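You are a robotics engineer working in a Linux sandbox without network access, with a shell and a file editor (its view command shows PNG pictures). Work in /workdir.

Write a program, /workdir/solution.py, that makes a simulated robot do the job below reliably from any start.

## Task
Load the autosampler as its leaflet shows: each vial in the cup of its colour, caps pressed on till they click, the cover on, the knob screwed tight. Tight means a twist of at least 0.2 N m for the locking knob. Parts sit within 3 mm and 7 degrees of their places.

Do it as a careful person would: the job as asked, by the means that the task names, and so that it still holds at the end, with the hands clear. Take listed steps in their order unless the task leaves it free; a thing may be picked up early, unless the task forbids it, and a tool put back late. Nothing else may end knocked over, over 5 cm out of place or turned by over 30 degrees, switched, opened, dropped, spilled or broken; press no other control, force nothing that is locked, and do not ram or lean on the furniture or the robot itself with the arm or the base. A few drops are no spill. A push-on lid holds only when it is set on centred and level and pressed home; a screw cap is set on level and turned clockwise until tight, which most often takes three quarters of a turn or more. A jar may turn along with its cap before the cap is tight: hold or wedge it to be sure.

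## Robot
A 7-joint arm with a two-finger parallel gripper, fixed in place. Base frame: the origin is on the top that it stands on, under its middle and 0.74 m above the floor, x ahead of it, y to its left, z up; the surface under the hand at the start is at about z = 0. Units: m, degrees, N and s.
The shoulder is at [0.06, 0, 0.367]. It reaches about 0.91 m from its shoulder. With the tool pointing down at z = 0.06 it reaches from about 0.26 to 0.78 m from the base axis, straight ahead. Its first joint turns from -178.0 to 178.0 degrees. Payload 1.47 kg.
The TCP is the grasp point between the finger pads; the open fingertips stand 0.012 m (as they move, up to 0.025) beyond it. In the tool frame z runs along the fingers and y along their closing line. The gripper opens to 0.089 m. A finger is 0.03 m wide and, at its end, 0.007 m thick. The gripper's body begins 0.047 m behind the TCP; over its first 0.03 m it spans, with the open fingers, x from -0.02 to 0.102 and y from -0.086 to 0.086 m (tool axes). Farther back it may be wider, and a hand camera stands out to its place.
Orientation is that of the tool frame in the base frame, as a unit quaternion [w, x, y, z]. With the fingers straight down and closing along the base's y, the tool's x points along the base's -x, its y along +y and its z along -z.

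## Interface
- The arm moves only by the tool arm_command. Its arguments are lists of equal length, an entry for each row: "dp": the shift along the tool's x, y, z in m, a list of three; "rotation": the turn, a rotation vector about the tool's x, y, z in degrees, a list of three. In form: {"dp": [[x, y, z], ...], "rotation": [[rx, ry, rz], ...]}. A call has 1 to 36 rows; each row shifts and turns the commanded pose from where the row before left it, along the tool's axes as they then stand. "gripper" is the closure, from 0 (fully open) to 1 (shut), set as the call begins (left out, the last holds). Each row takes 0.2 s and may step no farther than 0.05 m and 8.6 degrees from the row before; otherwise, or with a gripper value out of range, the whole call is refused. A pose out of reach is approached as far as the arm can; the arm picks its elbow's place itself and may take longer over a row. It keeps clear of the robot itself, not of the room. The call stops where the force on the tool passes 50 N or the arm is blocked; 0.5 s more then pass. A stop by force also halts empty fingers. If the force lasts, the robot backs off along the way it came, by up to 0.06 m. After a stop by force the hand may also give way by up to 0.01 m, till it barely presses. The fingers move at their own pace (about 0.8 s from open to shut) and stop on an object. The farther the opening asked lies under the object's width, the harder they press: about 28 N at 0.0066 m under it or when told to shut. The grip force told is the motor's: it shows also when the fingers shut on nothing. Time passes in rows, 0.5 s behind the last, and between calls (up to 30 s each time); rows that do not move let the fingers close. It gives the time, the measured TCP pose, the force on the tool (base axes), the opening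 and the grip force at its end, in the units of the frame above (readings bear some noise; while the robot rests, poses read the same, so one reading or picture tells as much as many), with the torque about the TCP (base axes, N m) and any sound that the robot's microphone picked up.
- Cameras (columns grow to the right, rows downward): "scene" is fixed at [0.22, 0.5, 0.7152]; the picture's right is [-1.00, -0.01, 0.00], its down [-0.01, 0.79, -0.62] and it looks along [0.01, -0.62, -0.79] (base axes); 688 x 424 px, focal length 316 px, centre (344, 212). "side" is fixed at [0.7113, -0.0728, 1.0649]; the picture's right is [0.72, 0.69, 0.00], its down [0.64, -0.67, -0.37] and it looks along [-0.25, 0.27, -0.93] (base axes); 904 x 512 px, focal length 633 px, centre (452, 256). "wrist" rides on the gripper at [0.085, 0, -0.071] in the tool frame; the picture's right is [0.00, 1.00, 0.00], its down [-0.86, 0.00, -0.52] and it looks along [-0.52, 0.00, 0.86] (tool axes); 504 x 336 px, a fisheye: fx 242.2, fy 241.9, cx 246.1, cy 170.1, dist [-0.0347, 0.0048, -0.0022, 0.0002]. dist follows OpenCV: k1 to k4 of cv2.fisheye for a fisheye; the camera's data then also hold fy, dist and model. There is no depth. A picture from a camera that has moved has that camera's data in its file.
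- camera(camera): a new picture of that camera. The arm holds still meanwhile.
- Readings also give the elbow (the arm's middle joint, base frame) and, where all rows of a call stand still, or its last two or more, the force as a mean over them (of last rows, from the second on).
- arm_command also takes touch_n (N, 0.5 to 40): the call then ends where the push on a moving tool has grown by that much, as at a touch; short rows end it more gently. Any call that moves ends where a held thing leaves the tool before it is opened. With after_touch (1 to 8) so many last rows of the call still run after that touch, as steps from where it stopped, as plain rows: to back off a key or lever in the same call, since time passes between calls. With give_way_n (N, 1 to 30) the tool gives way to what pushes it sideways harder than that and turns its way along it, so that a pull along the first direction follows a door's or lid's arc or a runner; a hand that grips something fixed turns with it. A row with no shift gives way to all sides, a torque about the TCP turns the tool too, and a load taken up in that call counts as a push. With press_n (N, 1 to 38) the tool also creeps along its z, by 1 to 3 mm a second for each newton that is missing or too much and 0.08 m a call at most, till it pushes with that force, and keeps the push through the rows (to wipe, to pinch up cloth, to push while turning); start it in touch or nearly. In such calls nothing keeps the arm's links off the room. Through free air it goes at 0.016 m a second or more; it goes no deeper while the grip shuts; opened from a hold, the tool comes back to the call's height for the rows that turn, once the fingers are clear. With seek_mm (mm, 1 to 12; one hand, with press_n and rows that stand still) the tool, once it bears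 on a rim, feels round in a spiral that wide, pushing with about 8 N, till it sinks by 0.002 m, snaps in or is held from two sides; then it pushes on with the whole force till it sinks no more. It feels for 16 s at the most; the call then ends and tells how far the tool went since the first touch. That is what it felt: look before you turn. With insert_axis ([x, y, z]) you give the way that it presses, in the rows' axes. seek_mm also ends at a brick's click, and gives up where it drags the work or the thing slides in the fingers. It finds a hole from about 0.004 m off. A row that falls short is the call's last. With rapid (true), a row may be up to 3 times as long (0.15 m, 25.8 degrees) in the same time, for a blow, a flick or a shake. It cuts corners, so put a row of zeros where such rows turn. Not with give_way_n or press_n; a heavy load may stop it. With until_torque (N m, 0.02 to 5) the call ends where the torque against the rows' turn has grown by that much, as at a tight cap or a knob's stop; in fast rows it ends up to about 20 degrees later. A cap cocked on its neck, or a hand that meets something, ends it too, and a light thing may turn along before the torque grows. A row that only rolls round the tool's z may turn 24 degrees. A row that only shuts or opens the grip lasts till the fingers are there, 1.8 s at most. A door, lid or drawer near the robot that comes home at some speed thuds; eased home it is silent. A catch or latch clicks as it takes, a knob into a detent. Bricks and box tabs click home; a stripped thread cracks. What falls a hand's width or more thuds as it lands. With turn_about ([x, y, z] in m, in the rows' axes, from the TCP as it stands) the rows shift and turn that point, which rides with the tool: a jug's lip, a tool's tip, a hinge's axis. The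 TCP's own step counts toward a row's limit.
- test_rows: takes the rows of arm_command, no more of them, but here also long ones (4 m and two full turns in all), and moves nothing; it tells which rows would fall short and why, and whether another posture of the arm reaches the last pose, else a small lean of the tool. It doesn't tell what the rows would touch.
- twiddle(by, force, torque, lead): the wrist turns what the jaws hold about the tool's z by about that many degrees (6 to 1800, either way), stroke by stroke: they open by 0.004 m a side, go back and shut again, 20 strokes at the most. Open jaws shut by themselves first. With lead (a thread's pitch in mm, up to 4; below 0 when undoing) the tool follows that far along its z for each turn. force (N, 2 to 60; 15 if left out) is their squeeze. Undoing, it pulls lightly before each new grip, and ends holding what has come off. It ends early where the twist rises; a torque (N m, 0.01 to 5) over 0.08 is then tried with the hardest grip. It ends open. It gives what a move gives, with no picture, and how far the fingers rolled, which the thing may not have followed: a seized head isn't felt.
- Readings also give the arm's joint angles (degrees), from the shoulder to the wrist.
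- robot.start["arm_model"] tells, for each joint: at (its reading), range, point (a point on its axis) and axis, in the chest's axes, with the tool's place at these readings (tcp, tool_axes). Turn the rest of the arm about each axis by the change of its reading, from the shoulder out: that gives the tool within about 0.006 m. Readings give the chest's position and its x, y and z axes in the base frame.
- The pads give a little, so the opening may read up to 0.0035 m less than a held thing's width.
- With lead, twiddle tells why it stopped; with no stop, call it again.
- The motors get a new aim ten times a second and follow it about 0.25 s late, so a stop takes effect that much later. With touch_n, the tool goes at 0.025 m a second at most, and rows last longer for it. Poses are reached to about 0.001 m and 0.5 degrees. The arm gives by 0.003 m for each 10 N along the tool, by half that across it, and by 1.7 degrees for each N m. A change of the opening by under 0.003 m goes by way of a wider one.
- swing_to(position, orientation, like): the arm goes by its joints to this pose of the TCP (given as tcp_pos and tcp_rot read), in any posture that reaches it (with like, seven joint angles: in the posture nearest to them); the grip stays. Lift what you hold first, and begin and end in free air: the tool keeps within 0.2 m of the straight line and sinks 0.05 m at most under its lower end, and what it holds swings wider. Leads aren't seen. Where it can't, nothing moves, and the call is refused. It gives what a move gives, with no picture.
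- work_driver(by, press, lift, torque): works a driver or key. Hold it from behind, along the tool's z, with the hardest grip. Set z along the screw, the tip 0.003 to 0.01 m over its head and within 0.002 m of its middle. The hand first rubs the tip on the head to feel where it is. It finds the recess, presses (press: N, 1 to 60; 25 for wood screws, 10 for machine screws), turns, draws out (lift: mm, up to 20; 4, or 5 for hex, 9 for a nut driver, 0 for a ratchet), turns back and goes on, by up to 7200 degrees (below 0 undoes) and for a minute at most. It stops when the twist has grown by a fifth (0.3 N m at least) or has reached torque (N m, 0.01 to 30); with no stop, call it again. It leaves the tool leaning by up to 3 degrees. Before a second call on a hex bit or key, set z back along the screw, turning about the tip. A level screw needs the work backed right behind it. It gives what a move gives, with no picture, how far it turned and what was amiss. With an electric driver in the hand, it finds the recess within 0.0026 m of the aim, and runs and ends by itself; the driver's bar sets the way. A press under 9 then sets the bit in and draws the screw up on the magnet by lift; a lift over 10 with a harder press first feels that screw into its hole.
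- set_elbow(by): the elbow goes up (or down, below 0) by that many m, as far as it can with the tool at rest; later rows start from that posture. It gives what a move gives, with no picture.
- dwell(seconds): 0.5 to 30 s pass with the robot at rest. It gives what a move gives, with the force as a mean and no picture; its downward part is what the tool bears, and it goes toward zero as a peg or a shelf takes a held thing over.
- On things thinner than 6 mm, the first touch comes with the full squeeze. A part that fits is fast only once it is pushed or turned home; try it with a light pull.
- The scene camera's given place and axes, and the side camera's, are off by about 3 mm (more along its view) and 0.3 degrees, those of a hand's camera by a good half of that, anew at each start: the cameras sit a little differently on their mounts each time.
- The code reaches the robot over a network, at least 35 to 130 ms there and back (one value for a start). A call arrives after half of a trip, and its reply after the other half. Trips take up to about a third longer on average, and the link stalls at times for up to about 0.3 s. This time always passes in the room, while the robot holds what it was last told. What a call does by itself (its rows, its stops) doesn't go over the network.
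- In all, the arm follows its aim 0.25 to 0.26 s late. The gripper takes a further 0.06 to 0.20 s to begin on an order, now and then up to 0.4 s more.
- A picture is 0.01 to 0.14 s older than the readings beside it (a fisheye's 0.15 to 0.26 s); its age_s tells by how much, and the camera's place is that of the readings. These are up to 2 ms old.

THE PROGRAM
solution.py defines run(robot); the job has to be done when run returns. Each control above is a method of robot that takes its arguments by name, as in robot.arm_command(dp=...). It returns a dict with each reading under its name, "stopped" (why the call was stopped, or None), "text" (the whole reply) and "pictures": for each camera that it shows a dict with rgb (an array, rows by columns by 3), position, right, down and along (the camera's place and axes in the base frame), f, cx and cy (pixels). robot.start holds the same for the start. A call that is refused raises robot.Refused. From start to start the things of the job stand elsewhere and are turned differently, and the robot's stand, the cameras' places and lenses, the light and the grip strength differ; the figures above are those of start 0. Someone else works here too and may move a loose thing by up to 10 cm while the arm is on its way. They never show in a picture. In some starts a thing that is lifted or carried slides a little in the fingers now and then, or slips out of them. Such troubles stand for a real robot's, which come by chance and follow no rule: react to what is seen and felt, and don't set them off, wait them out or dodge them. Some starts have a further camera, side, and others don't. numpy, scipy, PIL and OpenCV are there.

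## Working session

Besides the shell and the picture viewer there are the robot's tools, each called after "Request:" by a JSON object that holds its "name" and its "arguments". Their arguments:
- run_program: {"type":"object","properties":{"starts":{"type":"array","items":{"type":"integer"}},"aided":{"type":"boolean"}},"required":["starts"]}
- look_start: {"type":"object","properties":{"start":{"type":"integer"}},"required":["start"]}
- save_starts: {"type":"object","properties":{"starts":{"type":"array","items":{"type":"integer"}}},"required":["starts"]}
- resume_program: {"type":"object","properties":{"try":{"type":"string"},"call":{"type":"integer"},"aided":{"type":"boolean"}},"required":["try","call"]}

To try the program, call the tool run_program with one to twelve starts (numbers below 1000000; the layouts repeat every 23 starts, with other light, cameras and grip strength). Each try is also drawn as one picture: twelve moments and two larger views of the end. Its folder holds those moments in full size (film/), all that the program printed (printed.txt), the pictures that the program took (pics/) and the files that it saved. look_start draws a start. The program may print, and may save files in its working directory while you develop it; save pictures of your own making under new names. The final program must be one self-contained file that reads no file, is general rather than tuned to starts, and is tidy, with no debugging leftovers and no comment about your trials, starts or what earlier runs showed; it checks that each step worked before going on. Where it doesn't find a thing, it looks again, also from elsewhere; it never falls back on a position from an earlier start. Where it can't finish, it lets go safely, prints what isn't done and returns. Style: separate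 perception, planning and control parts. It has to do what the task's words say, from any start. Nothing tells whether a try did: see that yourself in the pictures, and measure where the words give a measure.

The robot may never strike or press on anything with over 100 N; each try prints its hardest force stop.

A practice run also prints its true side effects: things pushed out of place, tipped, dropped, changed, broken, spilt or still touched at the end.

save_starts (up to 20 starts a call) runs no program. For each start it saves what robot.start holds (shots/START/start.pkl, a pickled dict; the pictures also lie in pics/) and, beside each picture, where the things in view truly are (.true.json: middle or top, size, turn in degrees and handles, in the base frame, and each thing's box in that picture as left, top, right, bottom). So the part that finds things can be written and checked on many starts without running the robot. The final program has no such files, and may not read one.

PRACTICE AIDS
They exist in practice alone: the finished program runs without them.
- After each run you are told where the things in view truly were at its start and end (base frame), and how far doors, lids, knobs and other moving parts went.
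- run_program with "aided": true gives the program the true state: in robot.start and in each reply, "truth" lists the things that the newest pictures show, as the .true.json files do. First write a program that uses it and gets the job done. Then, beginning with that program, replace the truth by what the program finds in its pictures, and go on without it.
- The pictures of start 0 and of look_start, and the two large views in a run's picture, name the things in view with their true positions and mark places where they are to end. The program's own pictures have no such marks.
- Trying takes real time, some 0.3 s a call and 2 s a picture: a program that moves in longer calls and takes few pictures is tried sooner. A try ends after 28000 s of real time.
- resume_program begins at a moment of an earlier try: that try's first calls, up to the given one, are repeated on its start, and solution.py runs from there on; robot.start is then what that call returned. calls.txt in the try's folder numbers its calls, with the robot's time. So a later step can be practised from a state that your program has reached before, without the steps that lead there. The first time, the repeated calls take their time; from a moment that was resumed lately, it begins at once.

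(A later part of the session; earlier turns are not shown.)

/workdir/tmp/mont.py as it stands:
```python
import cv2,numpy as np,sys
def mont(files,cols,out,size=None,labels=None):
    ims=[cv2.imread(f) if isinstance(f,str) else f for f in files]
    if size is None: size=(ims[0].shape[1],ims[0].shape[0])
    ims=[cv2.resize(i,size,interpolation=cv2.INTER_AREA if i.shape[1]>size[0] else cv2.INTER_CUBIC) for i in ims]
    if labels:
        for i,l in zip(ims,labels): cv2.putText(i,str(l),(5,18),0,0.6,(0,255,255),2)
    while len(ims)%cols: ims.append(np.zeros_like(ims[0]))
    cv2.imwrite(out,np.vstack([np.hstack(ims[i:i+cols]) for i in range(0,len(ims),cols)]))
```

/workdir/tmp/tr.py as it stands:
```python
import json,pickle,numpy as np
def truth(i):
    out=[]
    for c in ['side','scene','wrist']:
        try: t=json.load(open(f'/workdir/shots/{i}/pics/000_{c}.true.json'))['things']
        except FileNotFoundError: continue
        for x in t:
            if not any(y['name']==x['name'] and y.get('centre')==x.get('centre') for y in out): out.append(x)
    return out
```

```bash
cd /workdir; cat dev/p4*.py dev/p5*.py
```

```text
# =============================================================================
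# Planning
# =============================================================================

SHOULDER = np.array([0.06, 0.0, 0.0])
ROLL_LIMIT = 150.0
NIMBLE_RADIUS = 0.42
HOVER = 0.07


def tool_pose(position, yaw, tilt=0.0):
    """Fingers down, the camera's side toward yaw, the tips tilted toward that side."""
    return frame(position, turn(z=yaw) @ np.diag([1.0, -1.0, -1.0]) @ turn(y=tilt))


def yaw_of(tool):
    return wrap(bearing(tool[:2, 1]) + 90.0)


def tilt_of(tool):
    return float(np.degrees(np.arctan2(tool[2, 0], -tool[2, 2])))


def azimuth(position):
    return bearing(position[:3] - SHOULDER)


def roll_of(tool):
    """The tool's yaw from the arm's own direction, which the last joint has to give."""
    return wrap(yaw_of(tool) - azimuth(tool[:3, 3]))


def raised(tool, rise):
    return shifted(tool, rise * UP)


def backed_off(tool, distance):
    return tool @ frame([0.0, 0.0, -distance])


def at_height(tool, height):
    return raised(tool, height - tool[2, 3])


def paced(poses, first=0.004, last=0.004, longest=0.035):
    """Rows along a line of poses: short near its ends, where the arm has to be exact, and long between."""
    steps = [(b[:3, 3] - a[:3, 3], rotation_between(a, b)) for a, b in zip(poses, poses[1:])]
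    lengths = np.array([max(np.linalg.norm(shift), 0.005 * np.linalg.norm(spin), 1e-9) for shift, spin in steps])
    marks, stops = np.r_[0.0, np.cumsum(lengths)], [0.0]
    while stops[-1] < marks[-1]:
        stops.append(stops[-1] + min(first + 0.3 * stops[-1], last + 0.25 * (marks[-1] - stops[-1]), longest))
    path = []
    for stop in np.array(stops[1:]) * marks[-1] / stops[-1]:
        k = min(np.searchsorted(marks, stop) - 1, len(steps) - 1)
        shift, spin = (part * (stop - marks[k]) / lengths[k] for part in steps[k])
        path.append(frame(poses[k][:3, 3] + shift, poses[k][:3, :3] @ turn(*spin)))
    return path


def sweep(start, goal, height, slope, pull):
    """Poses round the arm's first axis, rolling the way that its last joint allows.

    They climb to a height at a slope, and are pulled toward the radius at which the arm is most nimble.
    """
    ends = np.array([(level_distance(tool[:3, 3], SHOULDER), azimuth(tool[:3, 3]), tool[2, 3],
                      roll_of(tool), tilt_of(tool)) for tool in (start, goal)])
    change = ends[1] - ends[0]
    length = np.hypot(change[0], np.radians(change[1]) * ends[:, 0].mean())
    count = int(np.ceil(max(length / 0.025, np.hypot(change[1] + change[3], change[4]) / 15.0, 2 + 24 * pull)))
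    shares = np.arange(1, count) / count
    stops = ends[0] + shares[:, None] * change
    ramps = np.minimum(ends[0, 2] + slope * length * shares, ends[1, 2] + slope * length * (1 - shares))
    stops[:, 2] = np.maximum(stops[:, 2], np.minimum(ramps, height))
    stops[:, 0] += pull * np.minimum(1.0, 2.0 * np.sin(np.pi * shares)) * (NIMBLE_RADIUS - stops[:, 0])
    return [start] + [tool_pose(SHOULDER + radius * heading(way) + z * UP, way + roll, tilt)
                      for radius, way, z, roll, tilt in stops] + [goal]


class Kinematics:
    """The arm's joints, solved for many poses at once in the posture with the elbow up."""

    def __init__(self, start):
        model = start["arm_model"]
        chest = frame(start["chest position"], np.array(start["chest axes"]).T)
        self.zero, self.limits = np.radians(model["at"]), np.radians(model["range"])
        self.points = apply(chest, model["point"])
        self.axes = unit(np.array(model["axis"]) @ chest[:3, :3].T)
        self.tool = chest @ frame(model["tcp"], np.array(model["tool_axes"]).T)

    def forward(self, angles):
        pose = np.tile(np.eye(4), (len(angles), 1, 1))
        points, axes = [], []
        for point, axis, change in zip(self.points, self.axes, (angles - self.zero).T):
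            points.append(pose[:, :3, :3] @ point + pose[:, :3, 3])
            axes.append(pose[:, :3, :3] @ axis)
            joint = np.tile(np.eye(4), (len(angles), 1, 1))
            joint[:, :3, :3] = Rotation.from_rotvec(np.outer(change, axis)).as_matrix()
            joint[:, :3, 3] = point - joint[:, :3, :3] @ point
            pose = pose @ joint
        return pose @ self.tool, np.stack(points, 1), np.stack(axes, 1)

    def solve(self, tools):
        """Joint angles for each pose, and how far they keep from their limits (below 0: out of reach)."""
        angles = np.radians([(azimuth(t[:3, 3]), 25, 0, 110, 0, 45, -roll_of(t)) for t in tools])
        tools = np.array(tools)
        calm = np.tile(0.02 * np.eye(1, 7, 2), (len(tools), 1, 1))
        for _ in range(25):
            reached, points, axes = self.forward(angles)
            spin = Rotation.from_matrix(tools[:, :3, :3] @ reached[:, :3, :3].transpose(0, 2, 1)).as_rotvec()
            error = np.hstack([tools[:, :3, 3] - reached[:, :3, 3], 0.3 * spin, -0.02 * angles[:, 2:3]])
            motion = np.concatenate([np.cross(axes, reached[:, None, :3, 3] - points), 0.3 * axes], 2)
            slopes = np.concatenate([motion.transpose(0, 2, 1), calm], 1)
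            back = slopes.transpose(0, 2, 1)
            step = np.linalg.solve(back @ slopes + 2e-5 * np.eye(7), back @ error[..., None])[..., 0]
            angles = np.clip(angles + np.clip(step, -0.3, 0.3), *self.limits.T)
        angles, limits = np.degrees(angles), np.degrees(self.limits)
        margin = np.minimum(angles - limits[:, 0], limits[:, 1] - angles)
        margin[:, 3] = np.minimum(margin[:, 3], angles[:, 3] - 35.0)
        margin[:, [4, 6]] -= 15.0
        return angles, np.where(np.linalg.norm(error[:, :6], axis=1) < 5e-4, margin.min(1), -1.0)


def box_distance(points, low, high):
    beyond = np.maximum(np.array(low) - points, points - np.array(high))
    return np.linalg.norm(np.maximum(beyond, 0.0), axis=-1) + np.minimum(beyond.max(-1), 0.0)


def solid_distance(points, solid):
    x, y, radius, bottom, top = solid
    outward = np.hypot(points[..., 0] - x, points[..., 1] - y) - radius
    beyond = np.maximum(bottom - points[..., 2], points[..., 2] - top)
    return np.hypot(np.maximum(outward, 0), np.maximum(beyond, 0)) + np.minimum(np.maximum(outward, beyond), 0)


@functools.lru_cache
def hand_points(gap):
    """Points over the surface of the hand and the wrist."""
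    clouds = []
    wrist = np.array([[(-0.05, -0.05, -0.30), (0.05, 0.05, -0.17)]])
    for low, high in np.concatenate([hand_boxes(gap), wrist]):
        step = 0.006 if high[2] > -0.03 else 0.011 if high[2] > -0.07 else 0.025
        points = grid(*(np.linspace(a, b, int(np.ceil((b - a) / step)) + 1) for a, b in zip(low, high)))
        clouds.append(points[box_distance(points, low, high) > -1e-6])
    return np.concatenate(clouds)


def shape_points(shape):
    """Points over the side of each of a shape's cylinders."""
    return np.array([(x, y, z) + radius * heading(angle) for x, y, radius, bottom, top in shape.solids
                     for z in np.linspace(bottom, top, 4) for angle in np.arange(0, 360, 0.4 / radius)])


class Surroundings:
    """What the hand has to keep clear of: the fixtures and the given (shape, pose) pairs."""

    def __init__(self, station, things):
        self.station, self.to_station = station, inverse(station)
        self.things = [(shape, pose[:3, 3], inverse(pose)) for shape, pose in things]
        self.to_leaflet = inverse(station @ frame([0.0, LEAFLET_FOOT, 0.0], turn(x=-LEAFLET_LEAN)))

    def over_floor(self, points):
        """Height of the lowest point over the bench, the tray or its lip."""
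        x, y, z = apply(self.to_station, points).T
        beyond = np.maximum.reduce([TRAY[0] - x, x - TRAY[1], TRAY[2] - y, y - TRAY[3]])
        floor = np.select([beyond > 0.002, beyond > -TRAY_LIP_WIDTH - 0.002], [0.0, TRAY_LIP], TRAY_FLOOR)
        return float((z - floor).min())

    def clearance(self, points):
        """Distance from the points to the nearest fixture or thing."""
        local = apply(self.to_station, points)
        half = HOUSING_HALF
        gaps = [box_distance(local, (-half, -half, -1.0), (half, half, HOUSING_TOP)),
                solid_distance(local, (0, 0, 0.050, 0.0, PLATTER_TOP)),
                solid_distance(local, (0, 0, 0.006, 0.0, SPINDLE_TOP)),
                WALL_Y - local[:, 1] - 0.01,
                box_distance(apply(self.to_leaflet, points), (LEAFLET_X[0], 0.0, -0.1),
                             (LEAFLET_X[1], 0.2, LEAFLET_LENGTH)) - 0.006,
                box_distance(points, *STAND.boxes[0]) - 0.003,
                solid_distance(points, STAND.solids[0])]
        gaps += [solid_distance(points, column) - 0.015 for column in STAND.solids[1:]]
        low, high = points.min(0), points.max(0)
        for shape, position, to_shape in self.things:
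            if box_distance(position, low, high) < shape.radius + shape.height + 0.02:
                near = apply(to_shape, points[np.linalg.norm(points - position, axis=1) < shape.radius + 0.09])
                gaps += [solid_distance(near, solid) for solid in shape.solids if len(near)]
        return float(min(gap.min() for gap in gaps))

    def hand_clearance(self, tools, gap):
        """The least clearance of the hand over these poses; below 0 if it would touch the floor."""
        points = np.concatenate([apply(tool, hand_points(round(gap, 3))) for tool in tools])
        height = self.over_floor(points)
        return self.clearance(points) if height > 0.0008 else height - 0.001


def best_pose(kinematics, options, judge):
    """The best of some (cost, tool poses) options that the arm reaches, or None. The judge adds a cost."""
    options = [(cost + sum(0.04 * abs(roll_of(tool)) for tool in tools), tools) for cost, tools in options
               if all(abs(roll_of(tool)) <= ROLL_LIMIT for tool in tools)]
    options.sort(key=lambda option: option[0])
    best = (np.inf, None)
    for first in range(0, len(options), 50):
        batch = [option for option in options[first:first + 50] if option[0] < best[0]]
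        if not batch:
            break
        margins = kinematics.solve([tool for _, tools in batch for tool in tools])[1]
        for (cost, tools), margin in zip(batch, margins.reshape(len(batch), -1).min(1)):
            cost += 2.0 * max(0.0, 12.0 - margin)
            if margin > 2.0 and cost < best[0]:
                best = min(best, (cost + judge(tools), tools), key=lambda option: option[0])
    return best[1]


def crowding(clearance, least=0.002, ample=0.007):
    """The cost of a narrow clearance."""
    return np.inf if clearance < least else 60.0 * max(0.0, ample - clearance) / (ample - least)


def plan_look(kinematics, surroundings, target, distance, roll=0.0, tilt=0.0):
    """A pose, near this roll and tilt, whose picture has the target in its free upper part."""
    options = []
    for own_roll, own_tilt, stretch in grid(spread(ROLL_LIMIT, 15.0), np.arange(-30, 51, 10), [1.0, 1.25, 1.5]):
        tool = tool_pose((0, 0, 0), azimuth(target) + own_roll, own_tilt)
        in_tool = CAMERA_MOUNT[:3, 3] + distance * stretch * (turn(y=-19.0) @ UP)
        tool = shifted(tool, target - tool[:3, :3] @ in_tool)
        options.append((0.3 * abs(own_roll - roll) + abs(own_tilt - tilt) + 80 * (stretch - 1), [tool]))
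    found = best_pose(kinematics, options, lambda tools: crowding(
        surroundings.hand_clearance([tools[0], raised(tools[0], 0.06)], FULL_GAP), 0.015, 0.022))
    return found and found[0]


def plan_travel(kinematics, surroundings, start, goal, body):
    """Rows up, across and down that keep the body's points clear, as low as may be; None if there are none."""
    def cloud(tools):
        return np.concatenate([apply(tool, body) for tool in tools])

    def slack(tools):
        points = cloud(tools)
        return min(surroundings.over_floor(points) - 0.06, surroundings.clearance(points), 0.022)

    def way_out(tool):
        """The nearest free pose straight above, or else back along the fingers."""
        lines = [[leave(tool, distance) for distance in np.arange(0.0, 0.2, 0.015)] for leave in (raised, backed_off)]
        lines = [line[:1 + np.argmax([round(slack([pose]), 3) for pose in line])] for line in lines]
        return max(lines, key=lambda line: min(round(surroundings.clearance(cloud(line[1:] or line)), 3), 0.004))[-1]

    ends = [way_out(start), way_out(goal)]
    for pull, height, slope in itertools.product((0.0, 1.0), (0.0, 0.18, 0.23, 0.29, 0.36), (1.0, 5.0)):
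        across = sweep(*ends, height, slope, pull)
        if slack(across) > slack(ends) - 0.004 and kinematics.solve(across[2:-1] + across[-1:])[1].min() > -0.5:
            return (paced([start, ends[0]], last=0.012) + paced(across, 0.012, 0.008)
                    + paced([ends[1], goal], first=0.008))
    return None


def waiting_pose(toward, height):
    """A pose in free air, toward a point, that the arm reaches with ease."""
    return tool_pose(SHOULDER + NIMBLE_RADIUS * heading(azimuth(toward)) + height * UP, azimuth(toward))


def plan_route(kinematics, surroundings, start, goal, body):
    """Rows to a goal: straight there, or else by way of a pose in front of the station."""
    path = plan_travel(kinematics, surroundings, start, goal, body)
    for height in (0.24, 0.33):
        if path is None:
            between = waiting_pose(surroundings.station[:3, 3], height)
            legs = [plan_travel(kinematics, surroundings, *ends, body) for ends in ((start, between), (between, goal))]
            path = legs[0] + legs[1] if all(legs) else None
    return path


def grasp_pose(part, yaw, tilt):
    """The tool pose that closes on a part, with the fingertips' lowest corner at the grip's height."""
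    side, width = np.sign(tilt), GRIP_WIDTH[part.kind]
    inset = PAD_HALF_WIDTH - 0.009 * min(abs(tilt) / 25.0, 1.0)
    rise = part.shape.radius if part.lean == 90.0 else part.shape.height / 2
    height = GRIP_HEIGHT[part.kind] if part.lean == 0.0 else GRIP_HEIGHT["cap"]
    low = part.middle + (height - rise) * UP - side * inset * np.cos(np.radians(tilt)) * heading(yaw)
    return tool_pose(low, yaw, tilt) @ frame([side * PAD_HALF_WIDTH, 0.0, -fingertip(width)])


def widest_gap(surroundings, tool, part):
    """The opening that keeps the fingers clearest, and its clearance."""
    line = [backed_off(tool, distance) for distance in (0.0, 0.015, 0.035, HOVER)]
    gaps = GRIP_WIDTH[part.kind] + np.array([0.017, 0.011, 0.007])
    clearances = [surroundings.hand_clearance(line, gap) for gap in gaps]
    return gaps[np.argmax(clearances)], max(clearances)


def plan_grasp(kinematics, surroundings, part, ways, seat=None):
    """The best grasp of some (yaw, tilt) ways. With a seat, the same grasp has to reach that as well."""
    options = []
    for yaw, tilt in ways:
        tool = grasp_pose(part, yaw, tilt)
        tools = [tool, backed_off(tool, HOVER)]
        if seat is not None:
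            tools.append(seat @ inverse(part.pose) @ tool)
            tools.append(raised(tools[-1], ENTRY[part.kind] - HOME[part.kind] + 0.03))
        options.append((1.5 * abs(tilt) + 70.0 * (tilt != 0.0), tools))

    def judge(tools):
        cost = crowding(widest_gap(surroundings, tools[0], part)[1])
        return cost + (crowding(surroundings.hand_clearance(tools[2:], 0.05), 0.003) if tools[2:] else 0.0)

    found = best_pose(kinematics, options, judge)
    return found and found[0]


def plan_release(kinematics, surroundings, part, held, places, rise):
    """The tool pose that best brings a held part to one of some (cost, pose) places from above."""
    options = [(cost, [place @ inverse(held), raised(place @ inverse(held), rise)]) for cost, place in places]
    found = best_pose(kinematics, options, lambda tools: crowding(
        surroundings.hand_clearance(tools, GRIP_WIDTH[part.kind] + 0.010)))
    return found and found[0]


def free_spots(station, parts, part, count=5):
    """Level spots within easy reach where there is room to set a part down, the handiest first."""
    local = grid(np.arange(-0.42, 0.43, 0.02), np.arange(-0.34, 0.11, 0.02), [0.0])
    x, y, _ = local.T
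    from_lip = abs(np.maximum.reduce([TRAY[0] - x, x - TRAY[1], TRAY[2] - y, y - TRAY[3]]))
    spots = apply(station, local)
    spots[:, 2] = floor_under(station, spots)
    room = np.min([np.maximum(abs(x), abs(y)) - HOUSING_HALF - 0.02, LEAFLET_FOOT - 0.03 - y]
                  + [np.linalg.norm((spots - other.middle)[:, :2], axis=1) - other.shape.radius for other in parts], 0)
    room, reach = room - part.shape.radius, np.linalg.norm((spots - SHOULDER)[:, :2], axis=1)
    cost = (np.linalg.norm(spots - part.middle, axis=1) + 4.0 * np.maximum(0.06 - room, 0.0)
            + 4.0 * np.maximum(abs(reach - 0.47) - 0.13, 0.0))
    cost[(from_lip < part.shape.radius + 0.025) | (room < 0.015)] = np.inf
    chosen = []
    while len(chosen) < count and np.isfinite(cost.min()):
        chosen.append(spots[cost.argmin()])
        cost[np.linalg.norm(spots - chosen[-1], axis=1) < 0.06] = np.inf
    return chosen


# =============================================================================
# Control
# =============================================================================

class Trouble(Exception):
    """A step did not go as planned; the job looks again and decides what to do."""


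class Hopeless(Exception):
    """Trying again will not help."""


class Arm:
    """Moves the tool to poses in the base frame and takes pictures.

    Rows count from the commanded pose, round which the measured one scatters,
    so the commanded pose is kept as the aim.
    """

    def __init__(self, robot):
        self.robot = robot
        self.kinematics = Kinematics(robot.start)
        self.mount_error = np.eye(4)
        self.reading_error = np.zeros(3)
        self.reading = robot.start
        self.aim = self.pose
        self.sounds = []

    @property
    def pose(self):
        w, x, y, z = self.reading["tcp_rot"]
        return frame(np.array(self.reading["tcp_pos"]) + self.reading_error,
                     Rotation.from_quat([x, y, z, w]).as_matrix())

    @property
    def gap(self):
        return self.reading["finger_gap"]

    def call(self, name, **arguments):
        try:
            reply = getattr(self.robot, name)(**arguments)
        except self.robot.Refused as refusal:
            raise Trouble(f"the robot refused: {refusal}") from None
        if reply.get("heard"):
            self.sounds.append(str(reply["heard"]))
        if "finger_gap" in reply:
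            self.reading = reply
        return reply

    def heard(self, sound):
        return any(sound in heard for heard in self.sounds)

    def look(self):
        view = View(self.call("camera", camera="wrist")["pictures"]["wrist"], self.gap, self.mount_error)
        self.reading_error = view.tool[:3, 3] - self.reading["tcp_pos"]
        return view

    def follow(self, path, rest=2, **options):
        """Run rows through the poses of a path, then rest. Tells why it was stopped, if it was."""
        poses = [self.aim] + path
        rows = [np.r_[(inverse(a) @ b)[:3, 3], rotation_between(a, b)] for a, b in zip(poses, path)]
        rows = np.array(rows + [np.zeros(6)] * rest)
        for first in range(0, len(rows), 36):
            part = rows[first:first + 36]
            self.call("arm_command", dp=part[:, :3].tolist(), rotation=part[:, 3:].tolist(), **options)
            if self.reading["stopped"]:
                break
        stopped, self.aim = self.reading["stopped"], poses[-1]
        if stopped and "row's line" in self.reading["text"]:
            way = unit(poses[-1][:3, 3] - poses[0][:3, 3])
            self.aim = shifted(self.aim, way * (way @ (self.pose - self.aim)[:3, 3]))
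        elif stopped or "press_n" in options or not self.is_at(self.aim, 0.005):
            self.aim = self.pose
        elif path:
            self.aim = shifted(self.aim, 0.25 * (self.pose - self.aim)[:3, 3])
        return stopped

    def is_at(self, goal, tolerance):
        return (np.linalg.norm(self.pose[:3, 3] - goal[:3, 3]) < tolerance
                and np.linalg.norm(rotation_between(self.pose, goal)) < 500 * tolerance)

    def move(self, goal):
        return self.follow(paced([self.aim, goal]))

    def lower(self, goal, force, last=0.002):
        """Move gently to a goal; tells whether a touch came first."""
        return bool(self.follow(paced([self.aim, goal], 0.003, last, 0.005), touch_n=force))

    def press(self, force, rows=4, **options):
        return self.follow([], rest=rows, press_n=force, **options)

    def set_gap(self, gap):
        self.follow([], rest=1, gripper=float(np.clip(1.0 - gap / FULL_GAP, 0.0, 1.0)))

    def swing(self, goal):
        """Go up, and by the joints to a high goal in the posture with the elbow up."""
        self.move(at_height(self.aim, max(self.aim[2, 3], 0.3)))
        x, y, z, w = Rotation.from_matrix(goal[:3, :3]).as_quat().tolist()
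        self.call("swing_to", position=(goal[:3, 3] - self.reading_error).tolist(), orientation=[w, x, y, z],
                  like=self.kinematics.solve([goal])[0][0].tolist())
        self.aim = goal if self.is_at(goal, 0.003) else self.pose

    def raise_elbow(self):
        """Rolling the tool draws the elbow sideways; bring it back up where the plans expect it."""
        if abs(self.reading["joint angles"][2]) > 40.0:
            self.call("set_elbow", by=0.2)

    def twiddle(self, **options):
        self.call("twiddle", **options)
        self.aim = self.pose
        return self.reading["stopped"]
```

```bash
cd /workdir; cat dev/p6*.py; cat dev/hook.py; cat dev/devutil.py; cat tmp/lg.sh; cat tmp/f3.py
```

```text
# =============================================================================
# The job
# =============================================================================

# Looks at the spindle as (distance, roll, tilt), and spots to look at in the station's frame.
SPINDLE_LOOKS = ((0.30, 0, 0), (0.21, -130, 10), (0.21, -45, -15), (0.21, 45, 15), (0.21, 130, -10))
BENCH_SPOTS = ((-0.3, 0.0), (-0.27, -0.25), (0.0, -0.25), (0.27, -0.25), (0.36, 0.02))
OUTER_SPOTS = ((-0.45, 0.15), (-0.45, -0.2), (-0.25, -0.4), (0.0, 0.08), (0.25, -0.4), (0.45, -0.2), (0.45, 0.15))
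EVERY_YAW = np.arange(0.0, 360.0, 7.5)
RIGHTING_TILT = 52.0
ATTEMPTS = 8
# How far above home a part may stop and still count as entered.
SLACK = {"carousel": 0.0025, "vial": 0.0025, "cap": 0.0055, "cover": 0.0025, "knob": 0.009}


@dataclass(frozen=True)
class Slot:
    """A place in the finished autosampler."""
    kind: str
    colour: str = ""
    cup: int = -1

    def __str__(self):
        return f"{self.colour} {self.kind}".strip() + (f" at cup {self.cup + 1}" if self.cup >= 0 else "")

    @property
    def label(self):
        return self.kind, self.colour


CAROUSEL_SLOT = Slot("carousel")
SLOTS = ([CAROUSEL_SLOT] + [Slot("vial", colour, k) for k, colour in enumerate(CUP_COLOURS)]
         + [Slot("cap", colour, k) for k, colour in enumerate(CAP_COLOURS)] + [Slot("cover"), Slot("knob", "orange")])


class Job:
    """Knows where things are, and takes the steps of the leaflet one by one."""

    def __init__(self, robot):
        self.arm = Arm(robot)
        self.first_views = [View(picture, self.arm.gap if name == "wrist" else None)
                            for name, picture in robot.start["pictures"].items()]
        self.station = None
        self.loose, self.fitted = [], {}
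        self.carried, self.held = None, None
        self.lost_near = None

    # ---- What is where

    def parts(self, without=None):
        return [part for part in self.loose + list(self.fitted.values()) if part is not without]

    def missing(self, known):
        return list((Counter(KIT) - Counter(part.label for part in known)).elements())

    def surroundings(self):
        return Surroundings(self.station, solids_of(self.parts()))

    def occluders(self, part):
        return fixtures(self.station) + solids_of(self.parts(part), part.middle)

    def seat(self, slot):
        if slot.cup < 0:
            return raised(self.station, HOME[slot.kind])
        return self.fitted[CAROUSEL_SLOT].pose @ frame(CUP_PLACES[slot.cup] + (HOME[slot.kind] - PLATTER_TOP) * UP)

    def lose(self, near, why):
        self.lost_near = on_floor(self.station, near)
        raise Trouble(why)

    # ---- Getting about and looking

    def go(self, goal):
        arm = self.arm
        body = hand_points(round(arm.gap, 3))[::3]
        if self.carried:
            body = np.concatenate([body, apply(self.held, shape_points(self.carried.shape))])
        for fresh_start in (False, True):
            if fresh_start:
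                arm.swing(waiting_pose(self.station[:3, 3], 0.33))
            arm.raise_elbow()
            arm.follow(plan_route(arm.kinematics, self.surroundings(), arm.aim, goal, body) or [])
            self.check_grip()
            if arm.is_at(goal, 0.008):
                return
        raise Trouble("the arm does not get there")

    def look_at(self, looks):
        """Wrist pictures for some (target, distance, roll, tilt), as far as the arm gets there."""
        views = []
        for look in looks:
            pose = plan_look(self.arm.kinematics, self.surroundings(), *look)
            if pose is not None:
                with contextlib.suppress(Trouble):
                    self.go(pose)
                    views.append(self.arm.look())
        return views

    def bench_looks(self, spots, roll):
        return [(apply(self.station, (x, y, 0.01)), 0.32, (-1) ** (k + turned) * roll)
                for k, (x, y) in enumerate(spots) for turned in (0, 1)]

    def find_station(self):
        """Find the station, and with it how the camera sits on its mount. Gives the views taken."""
        arm, earlier = self.arm, self.first_views
        for _ in range(3):
            self.station = rough_station(earlier)
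            spindle = apply(self.station, 0.06 * UP)
            arm.swing(waiting_pose(spindle, 0.33))
            earlier = earlier + [arm.look()]
            views = self.look_at((spindle, *look) for look in SPINDLE_LOOKS)
            station, score = locate_station(self.station, views) if views else (None, 0.0)
            note("station", round(score, 2))
            if score > CLOSE_MATCH:
                self.station, arm.mount_error = station, inverse(views[0].given) @ views[0].pose
                return views
            earlier += views
        raise Trouble("the drive is nowhere to be seen")

    def survey(self):
        views = self.find_station() + self.look_at(self.bench_looks(BENCH_SPOTS, 60.0))
        self.loose = Search(views, self.station, [], self.station[:3, 3], 0.8).find(KIT)
        self.station = calibrate(self.station, self.loose, views)
        self.arm.mount_error = inverse(views[0].given) @ views[0].pose
        note("survey", [(str(p), round(p.score, 2)) for p in self.loose if p.score < 0.6 or p.lean], self.missing(self.loose))

    def search(self, label):
        """Look for a part: where it was lost, then over the whole bench, then from other sides."""
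        near, views = self.lost_near, []
        if near is not None:
            views = self.look_at((near, 0.26, roll, -10.0) for roll in (-50.0, 50.0))
            found = Search(views, self.station, self.parts(), near, 0.2).find(self.missing(self.parts()))
            self.loose += found
            note("near", [(str(p), round(p.score, 2), p.lean, p.middle) for p in found])
        for spots, roll in ((BENCH_SPOTS, 30.0), (OUTER_SPOTS, 70.0), (BENCH_SPOTS, 110.0)):
            if any(part.label == label for part in self.loose):
                return
            views += self.look_at(self.bench_looks(spots, roll))
            fitted = list(self.fitted.values())
            found = Search(views, self.station, fitted, self.station[:3, 3], 0.8).find(self.missing(fitted))
            unseen = self.missing(fitted + found)
            self.loose = found + [part for part in self.loose if part.label in unseen and part.apart_from(found)]
            note("all over", [(str(p), round(p.score, 2), p.lean) for p in found if p.label == label], unseen)
        if not any(part.label == label for part in self.loose):
            raise Hopeless("it is nowhere to be seen")

    # ---- Picking up and setting down

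    def check_grip(self):
        if self.carried and self.arm.gap < GRIP_WIDTH[self.carried.kind] - 0.012:
            self.carried = None
            self.lose(self.arm.pose[:3, 3], "it slipped out of the fingers")

    def choose_grasp(self, part, seat):
        """A grasp, and the lean to set the part down in first (None if it can go straight to its seat)."""
        def plan(yaws, tilts, goal=None):
            return plan_grasp(self.arm.kinematics, self.surroundings(), part, grid(yaws, tilts), goal)

        if part.lean == 90.0:
            toward_foot = bearing(-part.pose[:3, 2])
            tool = plan([toward_foot], [RIGHTING_TILT])
            if tool is not None:
                return tool, 0.0
            return plan([toward_foot, toward_foot + 180.0], spread(30.0, 10.0)), 90.0
        if part.lean == 180.0:
            tool = plan(EVERY_YAW, [RIGHTING_TILT])
            return (plan(EVERY_YAW, spread(45.0, 7.5)), 180.0) if tool is None else (tool, 90.0)
        if part.colour:
            direct = plan(EVERY_YAW, [0.0])
        else:
            direct = plan(bearing(part.pose[:3, 0]) + HUB_FLATS, spread(30.0, 7.5), seat)
        if direct is not None:
            return direct, None
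        tool = plan(EVERY_YAW, spread(45.0, 7.5))
        return (plan(spread(180.0, 2.5), spread(45.0, 3.75)) if tool is None else tool), 0.0

    def hover_over(self, part, seat):
        """Stand open over a part that is seen from there. Gives what choose_grasp tells."""
        for _ in range(4):
            tool, lean = self.choose_grasp(part, seat)
            if tool is None:
                self.loose.remove(part)
                self.lose(part.middle, "the fingers cannot get at it")
            self.arm.set_gap(widest_gap(self.surroundings(), tool, part)[0])
            self.go(backed_off(tool, HOVER))
            before, seen = part.pose, confirm(part, self.arm.look(), self.occluders(part))
            if seen is None:
                self.loose.remove(part)
                self.lose(part.middle, "it is no longer there")
            note("hover", part, before, seen.pose, seen.score)
            part.pose = seen.pose
            if np.linalg.norm(part.pose[:3, 3] - before[:3, 3]) < 0.003:
                axis = 2 if part.lean == 90.0 else 0
                turned = wrap(bearing(part.pose[:3, axis]) - bearing(before[:3, axis]))
                return grasp_pose(part, yaw_of(tool) + turned, round(tilt_of(tool), 3)), lean
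        raise Trouble("it does not stay in one place")

    def pick(self, part, tool):
        arm, opening = self.arm, self.arm.gap
        arm.move(backed_off(tool, HOVER - 0.025))
        arm.lower(tool, 4.0)
        if arm.is_at(tool, 0.004):
            arm.set_gap(0.0)
        self.loose.remove(part)
        if abs(arm.gap - GRIP_WIDTH[part.kind]) > 0.003:
            arm.set_gap(opening)
            arm.move(backed_off(tool, HOVER))
            self.lose(part.middle, "the fingers did not close on it")
        view = arm.look()
        held = inverse(view.tool) @ part.pose
        held[1, 3] = 0.0
        part.pose = refine(part.shape, view.tool @ held, [view], floor_play(part, 0.001), self.occluders(part), True)
        note("picked", part, view.tool @ held, part.pose, match(part.shape, part.pose, [view], others=self.occluders(part), held=True)[0])
        self.carried, self.held = part, inverse(view.tool) @ part.pose
        if part.colour:
            self.held = self.held @ frame(rotation=turn(z=bearing(self.held[1, :3]) - 90.0))

    def let_go(self):
        """Open, and rise clear of the part. Gives the part, with the pose it was left in."""
        arm, part = self.arm, self.carried
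        part.pose, self.carried = arm.pose @ self.held, None
        arm.set_gap(GRIP_WIDTH[part.kind] + 0.010)
        arm.move(raised(arm.aim, 0.045))
        return part

    def set_down(self, lean):
        """Put the carried part on a free spot: standing, on its side or upside down."""
        arm, part, places = self.arm, self.carried, []
        body = hand_points(round(GRIP_WIDTH[part.kind], 3))
        for rank, spot in enumerate(free_spots(self.station, self.parts(), part)):
            for yaw, spin in grid(EVERY_YAW[::2], [0.0, 180.0] if lean == 90.0 else [0.0]):
                place = resting(part.shape, spot, lean, yaw) @ frame(rotation=turn(z=spin))
                drop = max(0.0, spot[2] + 0.0015 - apply(place @ inverse(self.held), body)[:, 2].min())
                if drop < 0.012 and (lean != 90.0 or abs(wrap(yaw + 180.0 - azimuth(spot))) < 40.0):
                    places.append((5.0 * rank, raised(place, drop)))
        tool = plan_release(arm.kinematics, self.surroundings(), part, self.held, places, HOVER)
        if tool is None:
            raise Hopeless("there is no room to set it down")
        self.go(raised(tool, 0.025))
        arm.lower(raised(tool, -0.002), 2.0)
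        self.check_grip()
        self.loose.append(self.let_go())
        yaw = bearing(part.pose[:3, 2 if lean == 90.0 else 0])
        part.pose = resting(part.shape, on_floor(self.station, part.middle), lean, yaw)

    def fetch(self, slot):
        """Get a part for a slot into the hand, first standing it up or moving it where that is needed."""
        for _ in range(ATTEMPTS):
            if not any(part.label == slot.label for part in self.loose):
                self.search(slot.label)
            part = min((part for part in self.loose if part.label == slot.label),
                       key=lambda part: part.lean + level_distance(part.middle, self.station[:3, 3]))
            tool, lean = self.hover_over(part, self.seat(slot))
            self.pick(part, tool)
            if lean is None:
                return
            self.set_down(lean)
        raise Trouble("it cannot be brought into a good grip")

    # ---- Fitting

    def line_up(self, slot):
        """Bring the carried part just over its seat, and see how it lies in the fingers by now.

        Gives the tool's pose for when the part is home.
        """
        arm, part = self.arm, self.carried
        rise = ENTRY[slot.kind] - HOME[slot.kind] + 0.008
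        places = [(0.0, self.seat(slot) @ frame(rotation=turn(z=yaw))) for yaw in (EVERY_YAW if part.colour else [0.0])]
        tool = plan_release(arm.kinematics, self.surroundings(), part, self.held, places, rise)
        if tool is None:
            raise Trouble("the arm cannot bring it to its seat")
        spin = inverse(self.seat(slot)) @ tool @ self.held
        self.go(raised(tool, rise))
        view = arm.look()
        self.check_grip()
        part.pose = view.tool @ self.held
        as_before = match(part.shape, part.pose, [view], others=self.occluders(part), held=True)[0]
        held, score = measure_held(part, self.held, view, self.occluders(part))
        note("held", part, self.held, held, score)
        note("  before", round(as_before, 2))
        if score > as_before + 0.15:
            self.held = held
        if slot.cup >= 0:
            carousel = self.fitted[CAROUSEL_SLOT]
            others = solids_of(self.parts(carousel) + [part]) + fixtures(self.station)
            carousel.pose = refine(CAROUSEL, carousel.pose, [view], play(0.0002, 0.0002, yaw=0.7), others)
        tool = self.seat(slot) @ spin @ inverse(self.held)
        arm.move(raised(tool, rise - 0.004))
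        return tool

    def slide_home(self, slot, tool):
        """Lower the carried part, feeling for the hole if it lands on the rim. Tells whether it got in."""
        def entered():
            return arm.pose[2, 3] < tool[2, 3] + SLACK[slot.kind]

        arm = self.arm
        for force in (3.0, 7.0):
            if not entered():
                arm.lower(at_height(arm.aim, tool[2, 3] - 0.003), force)
        if not entered():
            arm.press(8.0, rows=3, seek_mm=4.0, insert_axis=(arm.aim[:3, :3].T @ -UP).tolist())
        self.check_grip()
        return entered()

    def click_on(self, tool):
        """Press an entered cap straight down. Tells whether it was heard to snap on."""
        arm = self.arm
        for force in (7.0, 14.0):
            if not arm.heard("snap"):
                arm.lower(at_height(arm.aim, tool[2, 3] - 0.008), force)
        self.check_grip()
        return arm.heard("snap")

    def insert(self, slot):
        arm = self.arm
        arm.sounds.clear()
        for _ in range(3):
            tool = self.line_up(slot)
            entered = self.slide_home(slot, tool)
            if (arm.heard("snap") or entered and self.click_on(tool)) if slot.kind == "cap" else entered:
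                return
            note("RETRY", arm.sounds)
            arm.move(raised(tool, ENTRY[slot.kind] - HOME[slot.kind] + 0.008))
        raise Trouble("it does not go on")

    def tighten(self):
        """Run the knob down its thread until the twist holds, and leave it."""
        arm, knob, self.carried = self.arm, self.carried, None
        lowest = HOME["knob"] + GRIP_HEIGHT["knob"] + fingertip(GRIP_WIDTH["knob"]) + 0.003
        for torque in (0.3, 0.3, 0.3, 0.3, 0.24, 0.24):
            arm.move(at_height(arm.aim, max(arm.aim[2, 3], lowest)))
            tight = "torque asked for" in (arm.twiddle(by=1800, torque=torque, lead=1000 * KNOB_PITCH) or "")
            if tight:
                break
        arm.move(raised(arm.aim, 0.05))
        if not tight:
            self.lose(arm.pose[:3, 3], "it does not get tight")
        return knob

    def sits_in(self, slot, part):
        """Whether the part shows in its seat: from where the hand is, or else from two other sides."""
        part.pose, others = self.seat(slot), self.occluders(part)
        for looks in (None, [(part.middle, *look) for look in SPINDLE_LOOKS[2:4]]):
            views = self.look_at(looks) if looks else [self.arm.look()]
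            seen = refit(part, part.pose, views, others, 0.001)
            note("seated", part, part.pose, seen.pose, seen.score)
            if seen.score > FAIR_MATCH and level_distance(seen.middle, part.middle) < 0.003:
                return True
        return False

    def fill(self, slot):
        """Fetch a part for a slot, fit it, and see that it is there."""
        if self.carried:
            self.set_down(0.0)
        self.fetch(slot)
        self.insert(slot)
        part = self.tighten() if slot.kind == "knob" else self.let_go()
        if not self.sits_in(slot, part):
            self.lose(part.middle, "it did not stay in its place")
        self.fitted[slot] = part
        if slot == CAROUSEL_SLOT:
            views = self.look_at((part.middle, *look) for look in SPINDLE_LOOKS[2:4])
            part.pose = refine(CAROUSEL, part.pose, views, play(0.0005, 0.0005, yaw=2.0))
            note("carousel", part, self.seat(slot), part.pose, match(CAROUSEL, part.pose, views)[0])

    # ---- The whole

    def work(self):
        self.survey()
        for slot in SLOTS:
            for _ in range(ATTEMPTS):
                try:
                    note("SLOT", str(slot))
                    self.fill(slot)
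                    break
                except Trouble as trouble:
                    print(f"{slot}: {trouble}")
                    note("TROUBLE", trouble)
            else:
                raise Hopeless("it keeps going wrong")

    def withdraw(self):
        """End with an empty hand, well clear of everything."""
        with contextlib.suppress(Trouble, Hopeless):
            if self.carried:
                self.set_down(self.carried.lean)
        with contextlib.suppress(Trouble):
            self.arm.move(raised(self.arm.aim, 0.04))


def run(robot):
    job = Job(robot)
    try:
        job.work()
        print("The autosampler is loaded.")
    except (Trouble, Hopeless) as reason:
        print(f"Stopped, as {reason}. Not done:", ", ".join(str(slot) for slot in SLOTS if slot not in job.fitted))
    job.withdraw()


# ---- development log
import json as _json, time as _time, pickle as _pickle
np.set_printoptions(precision=4, suppress=True, linewidth=170)
_call, _look = Arm.call, Arm.look
_log = open("log.txt", "a")
_n = [0]
def log(*a):
    print(*a, file=_log, flush=True)
def note(tag, *a):
    if len(a) == 4 and isinstance(a[1], np.ndarray) and a[1].shape == (4, 4):
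        log(tag, str(a[0]), 'was', np.round(a[1][:3, 3] * 1e3, 1), 'd', np.round((a[2] - a[1])[:3, 3] * 1e3, 1), 'rot', np.round(a[1][:3, :3] @ rotation_between(a[1], a[2]), 1), 'score %.2f' % a[3])
    else: log(tag, *a)
def _logged_call(self, name, **k):
    r = _call(self, name, **k); _n[0] += 1
    if name == 'camera':
        self.truth = r.get('truth'); return r
    skip = ('text', 'pictures', 'truth', 'tcp_pos', 'tcp_rot', 'ft_force', 'wrist_torque', 'finger_gap', 'grip_force', 'joint angles', 'elbow', 'chest position', 'chest axes', 'clock', 'stopped', 'mean force', "joints allow a turn about the tool's z of")
    extra = {a: (b[:260] if isinstance(b, str) else b) for a, b in r.items() if a not in skip}
    if r['stopped'] and not any(a.startswith('stopped') for a in extra): extra['stopped'] = r['stopped']
    opts = {a: (np.round(b, 3).tolist() if not isinstance(b, bool) else b) for a, b in k.items() if a not in ('dp', 'rotation', 'position', 'orientation', 'like', 'insert_axis')}
    log('  #%d %.1f %s n%d %s ->' % (_n[0], r['clock'], name[:5], len(k.get('dp', [])), opts or ''), np.round(self.pose[:3, 3] * 1e3, 1), 'r%.0f t%.1f' % (roll_of(self.pose), tilt_of(self.pose)),
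        'F', np.round(r.get('mean force', r['ft_force']), 1), 'g%.1f/%.0f' % (r['finger_gap'] * 1e3, r['grip_force']), 'q3=%d' % r['joint angles'][2], extra or '')
    return r
_pics = [0]
def _logged_look(self):
    v = _look(self); _pics[0] += 1; v.number = _pics[0]
    log('  #%d picture %d' % (_n[0], _pics[0]), 'rerr', np.round(self.reading_error * 1e3, 1), 'pose-aim', np.round((self.pose - self.aim)[:3, 3] * 1e3, 1))
    with open('views.jsonl', 'a') as f:
        f.write(_json.dumps(dict(gap=self.gap, mount=self.mount_error.tolist(), clock=self.reading['clock'], call=_n[0], truth=self.truth)) + '\n')
    return v
Arm.call, Arm.look = _logged_call, _logged_look
import sys,json,glob,pickle,time,os,subprocess
sys.path.insert(0,'/workdir/tmp')
from mont import mont
for _f in sorted(glob.glob('/workdir/dev/p[0-9]_*.py')): exec(compile(open(_f).read(),_f,'exec'))
np.set_printoptions(precision=4,suppress=True,linewidth=170)
def loadpic(path):
    d=json.load(open(path[:-4]+'.json')); d['rgb']=cv2.imread(path)[...,::-1].copy(); return d
def draw(view,items,scale=2,crop=None):
    im=cv2.resize(np.clip(view.rgb,0,255).astype(np.uint8)[...,::-1],None,fx=scale,fy=scale,interpolation=cv2.INTER_CUBIC)
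    for it in items:
        s,p=it[:2]
        pts,_,_=outline(s,p,view,held=len(it)>2 and it[2] is True)
        if len(pts)==0: continue
        uv=(view.project(apply(p,pts))+0.5)*scale-0.5
        for u in uv: cv2.circle(im,(int(u[0]*16),int(u[1]*16)),12,(255,0,255),-1,cv2.LINE_AA,4)
        if len(it)>2 and isinstance(it[2],str): cv2.putText(im,it[2],(int(uv[:,0].max()),int(uv[:,1].min())),0,0.45,(0,255,255),1)
    if crop is not None:
        c=((view.project(np.array(crop[0]))+0.5)*scale).astype(int); h=crop[1]
        im=cv2.copyMakeBorder(im,h,h,h,h,0)[max(c[1],0):max(c[1],0)+2*h,max(c[0],0):max(c[0],0)+2*h]
        if im.shape[:2]!=(2*h,2*h): im=np.zeros((2*h,2*h,3),np.uint8)
    return im
from tr import truth
def true_station(i):
    cov=[x for x in truth(i%23) if x['name']=='carousel cover'][0]
    return frame(cov['centre'][:2]+[0],turn(z=cov['yaw']))@frame([-0.195,-0.025,0])
def load_run(d):
    meta=[json.loads(l) for l in open(d+'/views.jsonl')]
    p=d+'/pics' if os.path.isdir(d+'/pics') else d
    f=sorted(glob.glob(p+'/*wrist.png'))
    if f and f[0].endswith('000_wrist.png'): f=f[1:]
    V=[View(loadpic(x),m['gap'],np.array(m['mount'])) for x,m in zip(f,meta)]
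    return V
def start_views(i):
    return [View(loadpic(x),0.089 if 'wrist' in x else None) for x in sorted(glob.glob(f'/workdir/data/s{i}/000_*.png'))]
#!/bin/sh
sed "s/{'stopped in row \([0-9]*\)': .the force on the tool changed by as much.*/TOUCH \1/; s/'stopped in row [0-9]*': .the force on the tool changed by as much.*/TOUCH/; s/; the commanded pose is now the measured one//; s/arm_c //; s/  */ /g" $1/log.txt | cut -c1-${2:-260}
exec(open('/workdir/dev/devutil.py').read())
R=pickle.load(open('tmp/scene.pkl','rb'))
class Rb: pass
i=2
rb=Rb(); rb.start=pickle.load(open(f'shots/{i}/start.pkl','rb'))
j=Job.__new__(Job); j.arm=Arm(rb); j.station,_,P=R[i]; j.loose=[Part(*p) for p in P]; j.fitted={}; j.carried=None
part=[p for p in j.loose if p.kind=='carousel'][0]
tool,lean=j.choose_grasp(part,j.seat(SLOTS[0])); goal=backed_off(tool,HOVER)
print(goal[:3,3],roll_of(goal),tilt_of(goal),lean)
K=j.arm.kinematics;S=j.surroundings(); body=hand_points(0.051)[::3]
p=np.array([.1091,-.1948,.2345]); start=tool_pose(p,azimuth(p)-45,-10)
print('start',S.clearance(apply(start,body)),K.solve([start]),K.solve([goal,at_height(goal,0.3),raised(goal,0.03)])[1])
def slack(tools):
    points=np.concatenate([apply(t,body) for t in tools]); return min(S.over_floor(points)-0.06,S.clearance(points),0.022)
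print([round(slack([raised(goal,d)]),3) for d in np.arange(0,.2,.015)])
print([round(slack([raised(start,d)]),3) for d in np.arange(0,.2,.015)])
for pull,h,s in itertools.product((0,1),(0,0.23),(1,5)):
    a=sweep(start,goal,h,s,pull); print(pull,h,s,round(slack(a),3),np.round(K.solve(a)[1]))
print(plan_travel(K,S,start,goal,body) is None)
print('station',j.station[:3,3],bearing(j.station[:2,0]))
for pull,h,s in itertools.product((0,1),(0.29,),(1,2,5)):
    a=sweep(start,goal,h,s,pull); print(pull,h,s,[int(1e3*slack([t])) for t in a],np.round(K.solve(a)[1])[-8:])
n=tool_pose(SHOULDER+0.42*heading(azimuth(goal[:3,3]))+0.28*UP,azimuth(goal[:3,3]))
print(plan_travel(K,S,start,n,body) is None,plan_travel(K,S,n,goal,body) is None)
```

```bash
cd /workdir; ls runs | tail -20; ls runs/021* | head -30; d=$(ls -d runs/*021*54* 2>/dev/null | head -1); echo $d
```

```text
020_start2
020_start21
020_start3
020_start4
020_start5
020_start6
020_start7
021_start47
021_start48
021_start49
021_start50
021_start52
021_start54
021_start55
021_start56
021_start58
021_start62
021_start67
021_start68
022_start0
runs/021_start47:
calls.txt
film
film.png
log.txt
pics
printed.txt
solution.py
views.jsonl

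runs/021_start48:
calls.txt
film
film.png
log.txt
pics
printed.txt
solution.py
views.jsonl

runs/021_start49:
calls.txt
film
film.png
log.txt
pics
printed.txt
solution.py
views.jsonl

runs/021_start54
```

```bash
cd /workdir; cat tmp/f4.py; cat tmp/f7.py; cat tmp/pic.py; cat tmp/d3.py
```

```text
# true slides of held parts and true moves of loose parts
exec(open('/workdir/dev/devutil.py').read())
for d in sys.argv[1:]:
    meta=[json.loads(l) for l in open(d+'/views.jsonl')]
    f=[x for x in sorted(glob.glob(d+'/pics/*wrist.json')) if not x.endswith('000_wrist.json')][-len(meta):]
    prev=None; out=[]; n=0; last=None
    for k,(m,x) in enumerate(zip(meta,f)):
        if not m['truth']: continue
        p=json.load(open(x)); p['rgb']=np.zeros((2,2,3)); t=View(p,m['gap']).tool
        cur=None
        for o in m['truth']:
            if 'centre' not in o: continue
            l=apply(inverse(t),o['centre'])
            if abs(l[1])<0.004 and abs(l[0])<0.03 and 0<l[2]<0.05 and m['gap']<(0.028 if o['size'][0]<0.06 else 0.043) and (cur is None or l[2]<cur[1][2]): cur=(o['name'],l,o['tilt'])
        if cur and prev and cur[0]==prev[0]:
            n+=1
            if np.linalg.norm(cur[1]-prev[1])>0.0019 or abs(cur[2]-prev[2])>2: out.append(f'p{k+1} {cur[0]} d{np.round((cur[1]-prev[1])*1e3,1)} tilt {prev[2]}->{cur[2]}')
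        prev=cur
        if last:
            gone=[o for o in last if 'centre' in o and o['centre'][2]<0.045 and not any('centre' in q and np.linalg.norm(np.subtract(q['centre'],o['centre']))<0.005 for q in m['truth'])]
            new=[o for o in m['truth'] if 'centre' in o and o['centre'][2]<0.045 and not any('centre' in q and np.linalg.norm(np.subtract(q['centre'],o['centre']))<0.005 for q in last)]
            for g in gone:
                for q in new:
                    if g['name']==q['name'] and level_distance(g['centre'],q['centre'])<0.12 and len(last)==len(m['truth']): out.append(f"p{k+1} MOVED {g['name']} {level_distance(g['centre'],q['centre'])*1e3:.0f}mm tilt{q['tilt']}")
        last=m['truth']
    print(d[5:],n,'carries;','; '.join(out))
import re,glob,sys,numpy as np,collections
S=collections.defaultdict(list)
for d in sys.argv[1:]:
    ls=open(d+'/log.txt').read().split('\n'); last=None
    for i,l in enumerate(ls):
        m=re.search(r'#\d+ \S+ \S+ n\d+ (\{.*?\})? ?-> \[(.*?)\] r(\S+) t(\S+) F \[(.*?)\]',l)
        if m: last=np.array(m.group(2).split(),float)
        if l.startswith('held') and float(l.split()[-1])<float(ls[i+1].split()[-1])+0.15:
            kind=l.split(' was')[0].split()[-1]
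            e=np.array(re.search(r'pose-aim \[(.*?)\]',ls[i-1]).group(1).split(),float); aim=last-e
            u=(aim[:2]-[60,0])/np.linalg.norm(aim[:2]-[60,0]); v=np.array([-u[1],u[0]])
            S[kind,0,'pic'].append((e[:2]@u,e[:2]@v,0,0))
            for k,l2 in enumerate(ls[i+2:i+8]):
                m=re.search(r'#\d+ \S+ \S+ n\d+ (\{.*?\})? ?-> \[(.*?)\] r(\S+) t(\S+) F \[(.*?)\]',l2)
                if not m or 'gripper' in l2 or 'twid' in l2: break
                p=np.array(m.group(2).split(),float)-aim; F=np.array(m.group(5).split(),float)
                S[kind,k+1,(m.group(1) or '')[:16]+('T' if 'stopped' in l2 else '')].append((p[:2]@u,p[:2]@v,F[:2]@u,F[2]))
for k in sorted(S):
    a=np.array(S[k])
    if len(a)>3: print(k,len(a),'mean',np.round(a.mean(0),2),'sd',np.round(a.std(0),2),'max',np.round(abs(a[:,:2]).max(0),1))
# pic.py out scale cols RUN:n[,n..][:x,y,z,half] ...   (picture numbers as in log.txt)
exec(open('/workdir/dev/devutil.py').read())
ims=[];labs=[]; sc=float(sys.argv[1]); cols=int(sys.argv[2])
for a in sys.argv[3:]:
    p=a.split(':'); d='runs/'+p[0]
    f=[x for x in sorted(glob.glob(d+'/pics/*wrist.png')) if not x.endswith('000_wrist.png')]
    n=len(open(d+'/views.jsonl').readlines()); f=f[-n:]
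    for k in p[1].split(','):
        im=cv2.imread(f[int(k)-1])
        if len(p)>2: x0,y0,x1,y1=map(int,p[2].split(',')); im=im[y0:y1,x0:x1]
        im=cv2.resize(im,None,fx=sc,fy=sc,interpolation=cv2.INTER_CUBIC); cv2.putText(im,p[0][4:].replace('start','s')+':'+k,(2,12),0,0.45,(0,255,255),1); ims.append(im)
while len(ims)%cols: ims.append(ims[0]*0)
cv2.imwrite('tmp/m1.png',np.vstack([np.hstack(ims[k:k+cols]) for k in range(0,len(ims),cols)]))
exec(open('/workdir/dev/devutil.py').read())
import multiprocessing as mp
R=pickle.load(open('tmp/scene.pkl','rb'))
class Rb: pass
def one(i):
    rb=Rb(); rb.start=pickle.load(open(f'shots/{i}/start.pkl','rb'))
    j=Job.__new__(Job); j.arm=Arm(rb); j.station,_,P=R[i]; j.loose=[Part(*p) for p in P]; j.fitted={}; j.carried=None
    out=[]; t=time.time(); cur=None
    for p in j.loose:
        if p.kind=='cover': p.pose=frame(p.pose[:3,3],j.station[:3,:3])
    for slot in SLOTS:
        part=min((p for p in j.loose if p.label==slot.label),key=lambda p:level_distance(p.middle,j.station[:3,3]))
        tool,lean=j.choose_grasp(part,j.seat(slot))
        r=level_distance(part.middle,SHOULDER)
        if tool is None: out.append(f'NOGRASP {part} r{r:.2f}'); j.loose.remove(part); part.pose=j.seat(slot); j.fitted[slot]=part; continue
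        g,c=widest_gap(j.surroundings(),tool,part)
        if cur is not None and plan_route(j.arm.kinematics,j.surroundings(),cur,backed_off(tool,HOVER),hand_points(round(g,3))[::3]) is None: out.append(f'NOPATH to {part}')
        if abs(tilt_of(tool))>29 or c<0.005 or (not part.colour and (lean is not None or abs(tilt_of(tool))>1)): out.append(f'{part} r{r:.2f} t{tilt_of(tool):.0f} c{c*1e3:.0f} {lean}')
        j.loose.remove(part); held=inverse(tool)@part.pose
        if lean is not None:
            if plan_route(j.arm.kinematics,j.surroundings(),tool,tool_pose([0.45,0,0.15],0,tilt_of(tool)),np.concatenate([hand_points(0.023)[::3],apply(held,shape_points(part.shape))])) is None: out.append(f'NOWAYOUT {part}')
            sp=free_spots(j.station,j.parts(),part)
            if not sp: out.append('NOSPOT')
            part.pose=resting(part.shape,sp[0]); tool=grasp_pose(part,azimuth(sp[0]),0); held=inverse(tool)@part.pose
        rise=ENTRY[slot.kind]-HOME[slot.kind]+0.008
        rel=plan_release(j.arm.kinematics,j.surroundings(),part,held,[(0,j.seat(slot)@frame(rotation=turn(z=y))) for y in (EVERY_YAW if part.colour else [0])],rise)
        if rel is None: out.append(f'NOREL {slot}')
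        else:
            body=np.concatenate([hand_points(0.023)[::3],apply(held,shape_points(part.shape))])
            if plan_route(j.arm.kinematics,j.surroundings(),tool,raised(rel,rise),body) is None: out.append(f'NOPATH with {part}')
            cur=raised(rel,0.045)
        part.pose=j.seat(slot); j.fitted[slot]=part
    print(i,'%.0fs'%(time.time()-t),'R%.2f'%level_distance(j.station[:3,3],SHOULDER),'; '.join(out),flush=True)
ids=[int(a) for a in sys.argv[1:]] or range(23)
with mp.Pool(2) as pool: pool.map(one,ids,1)
```

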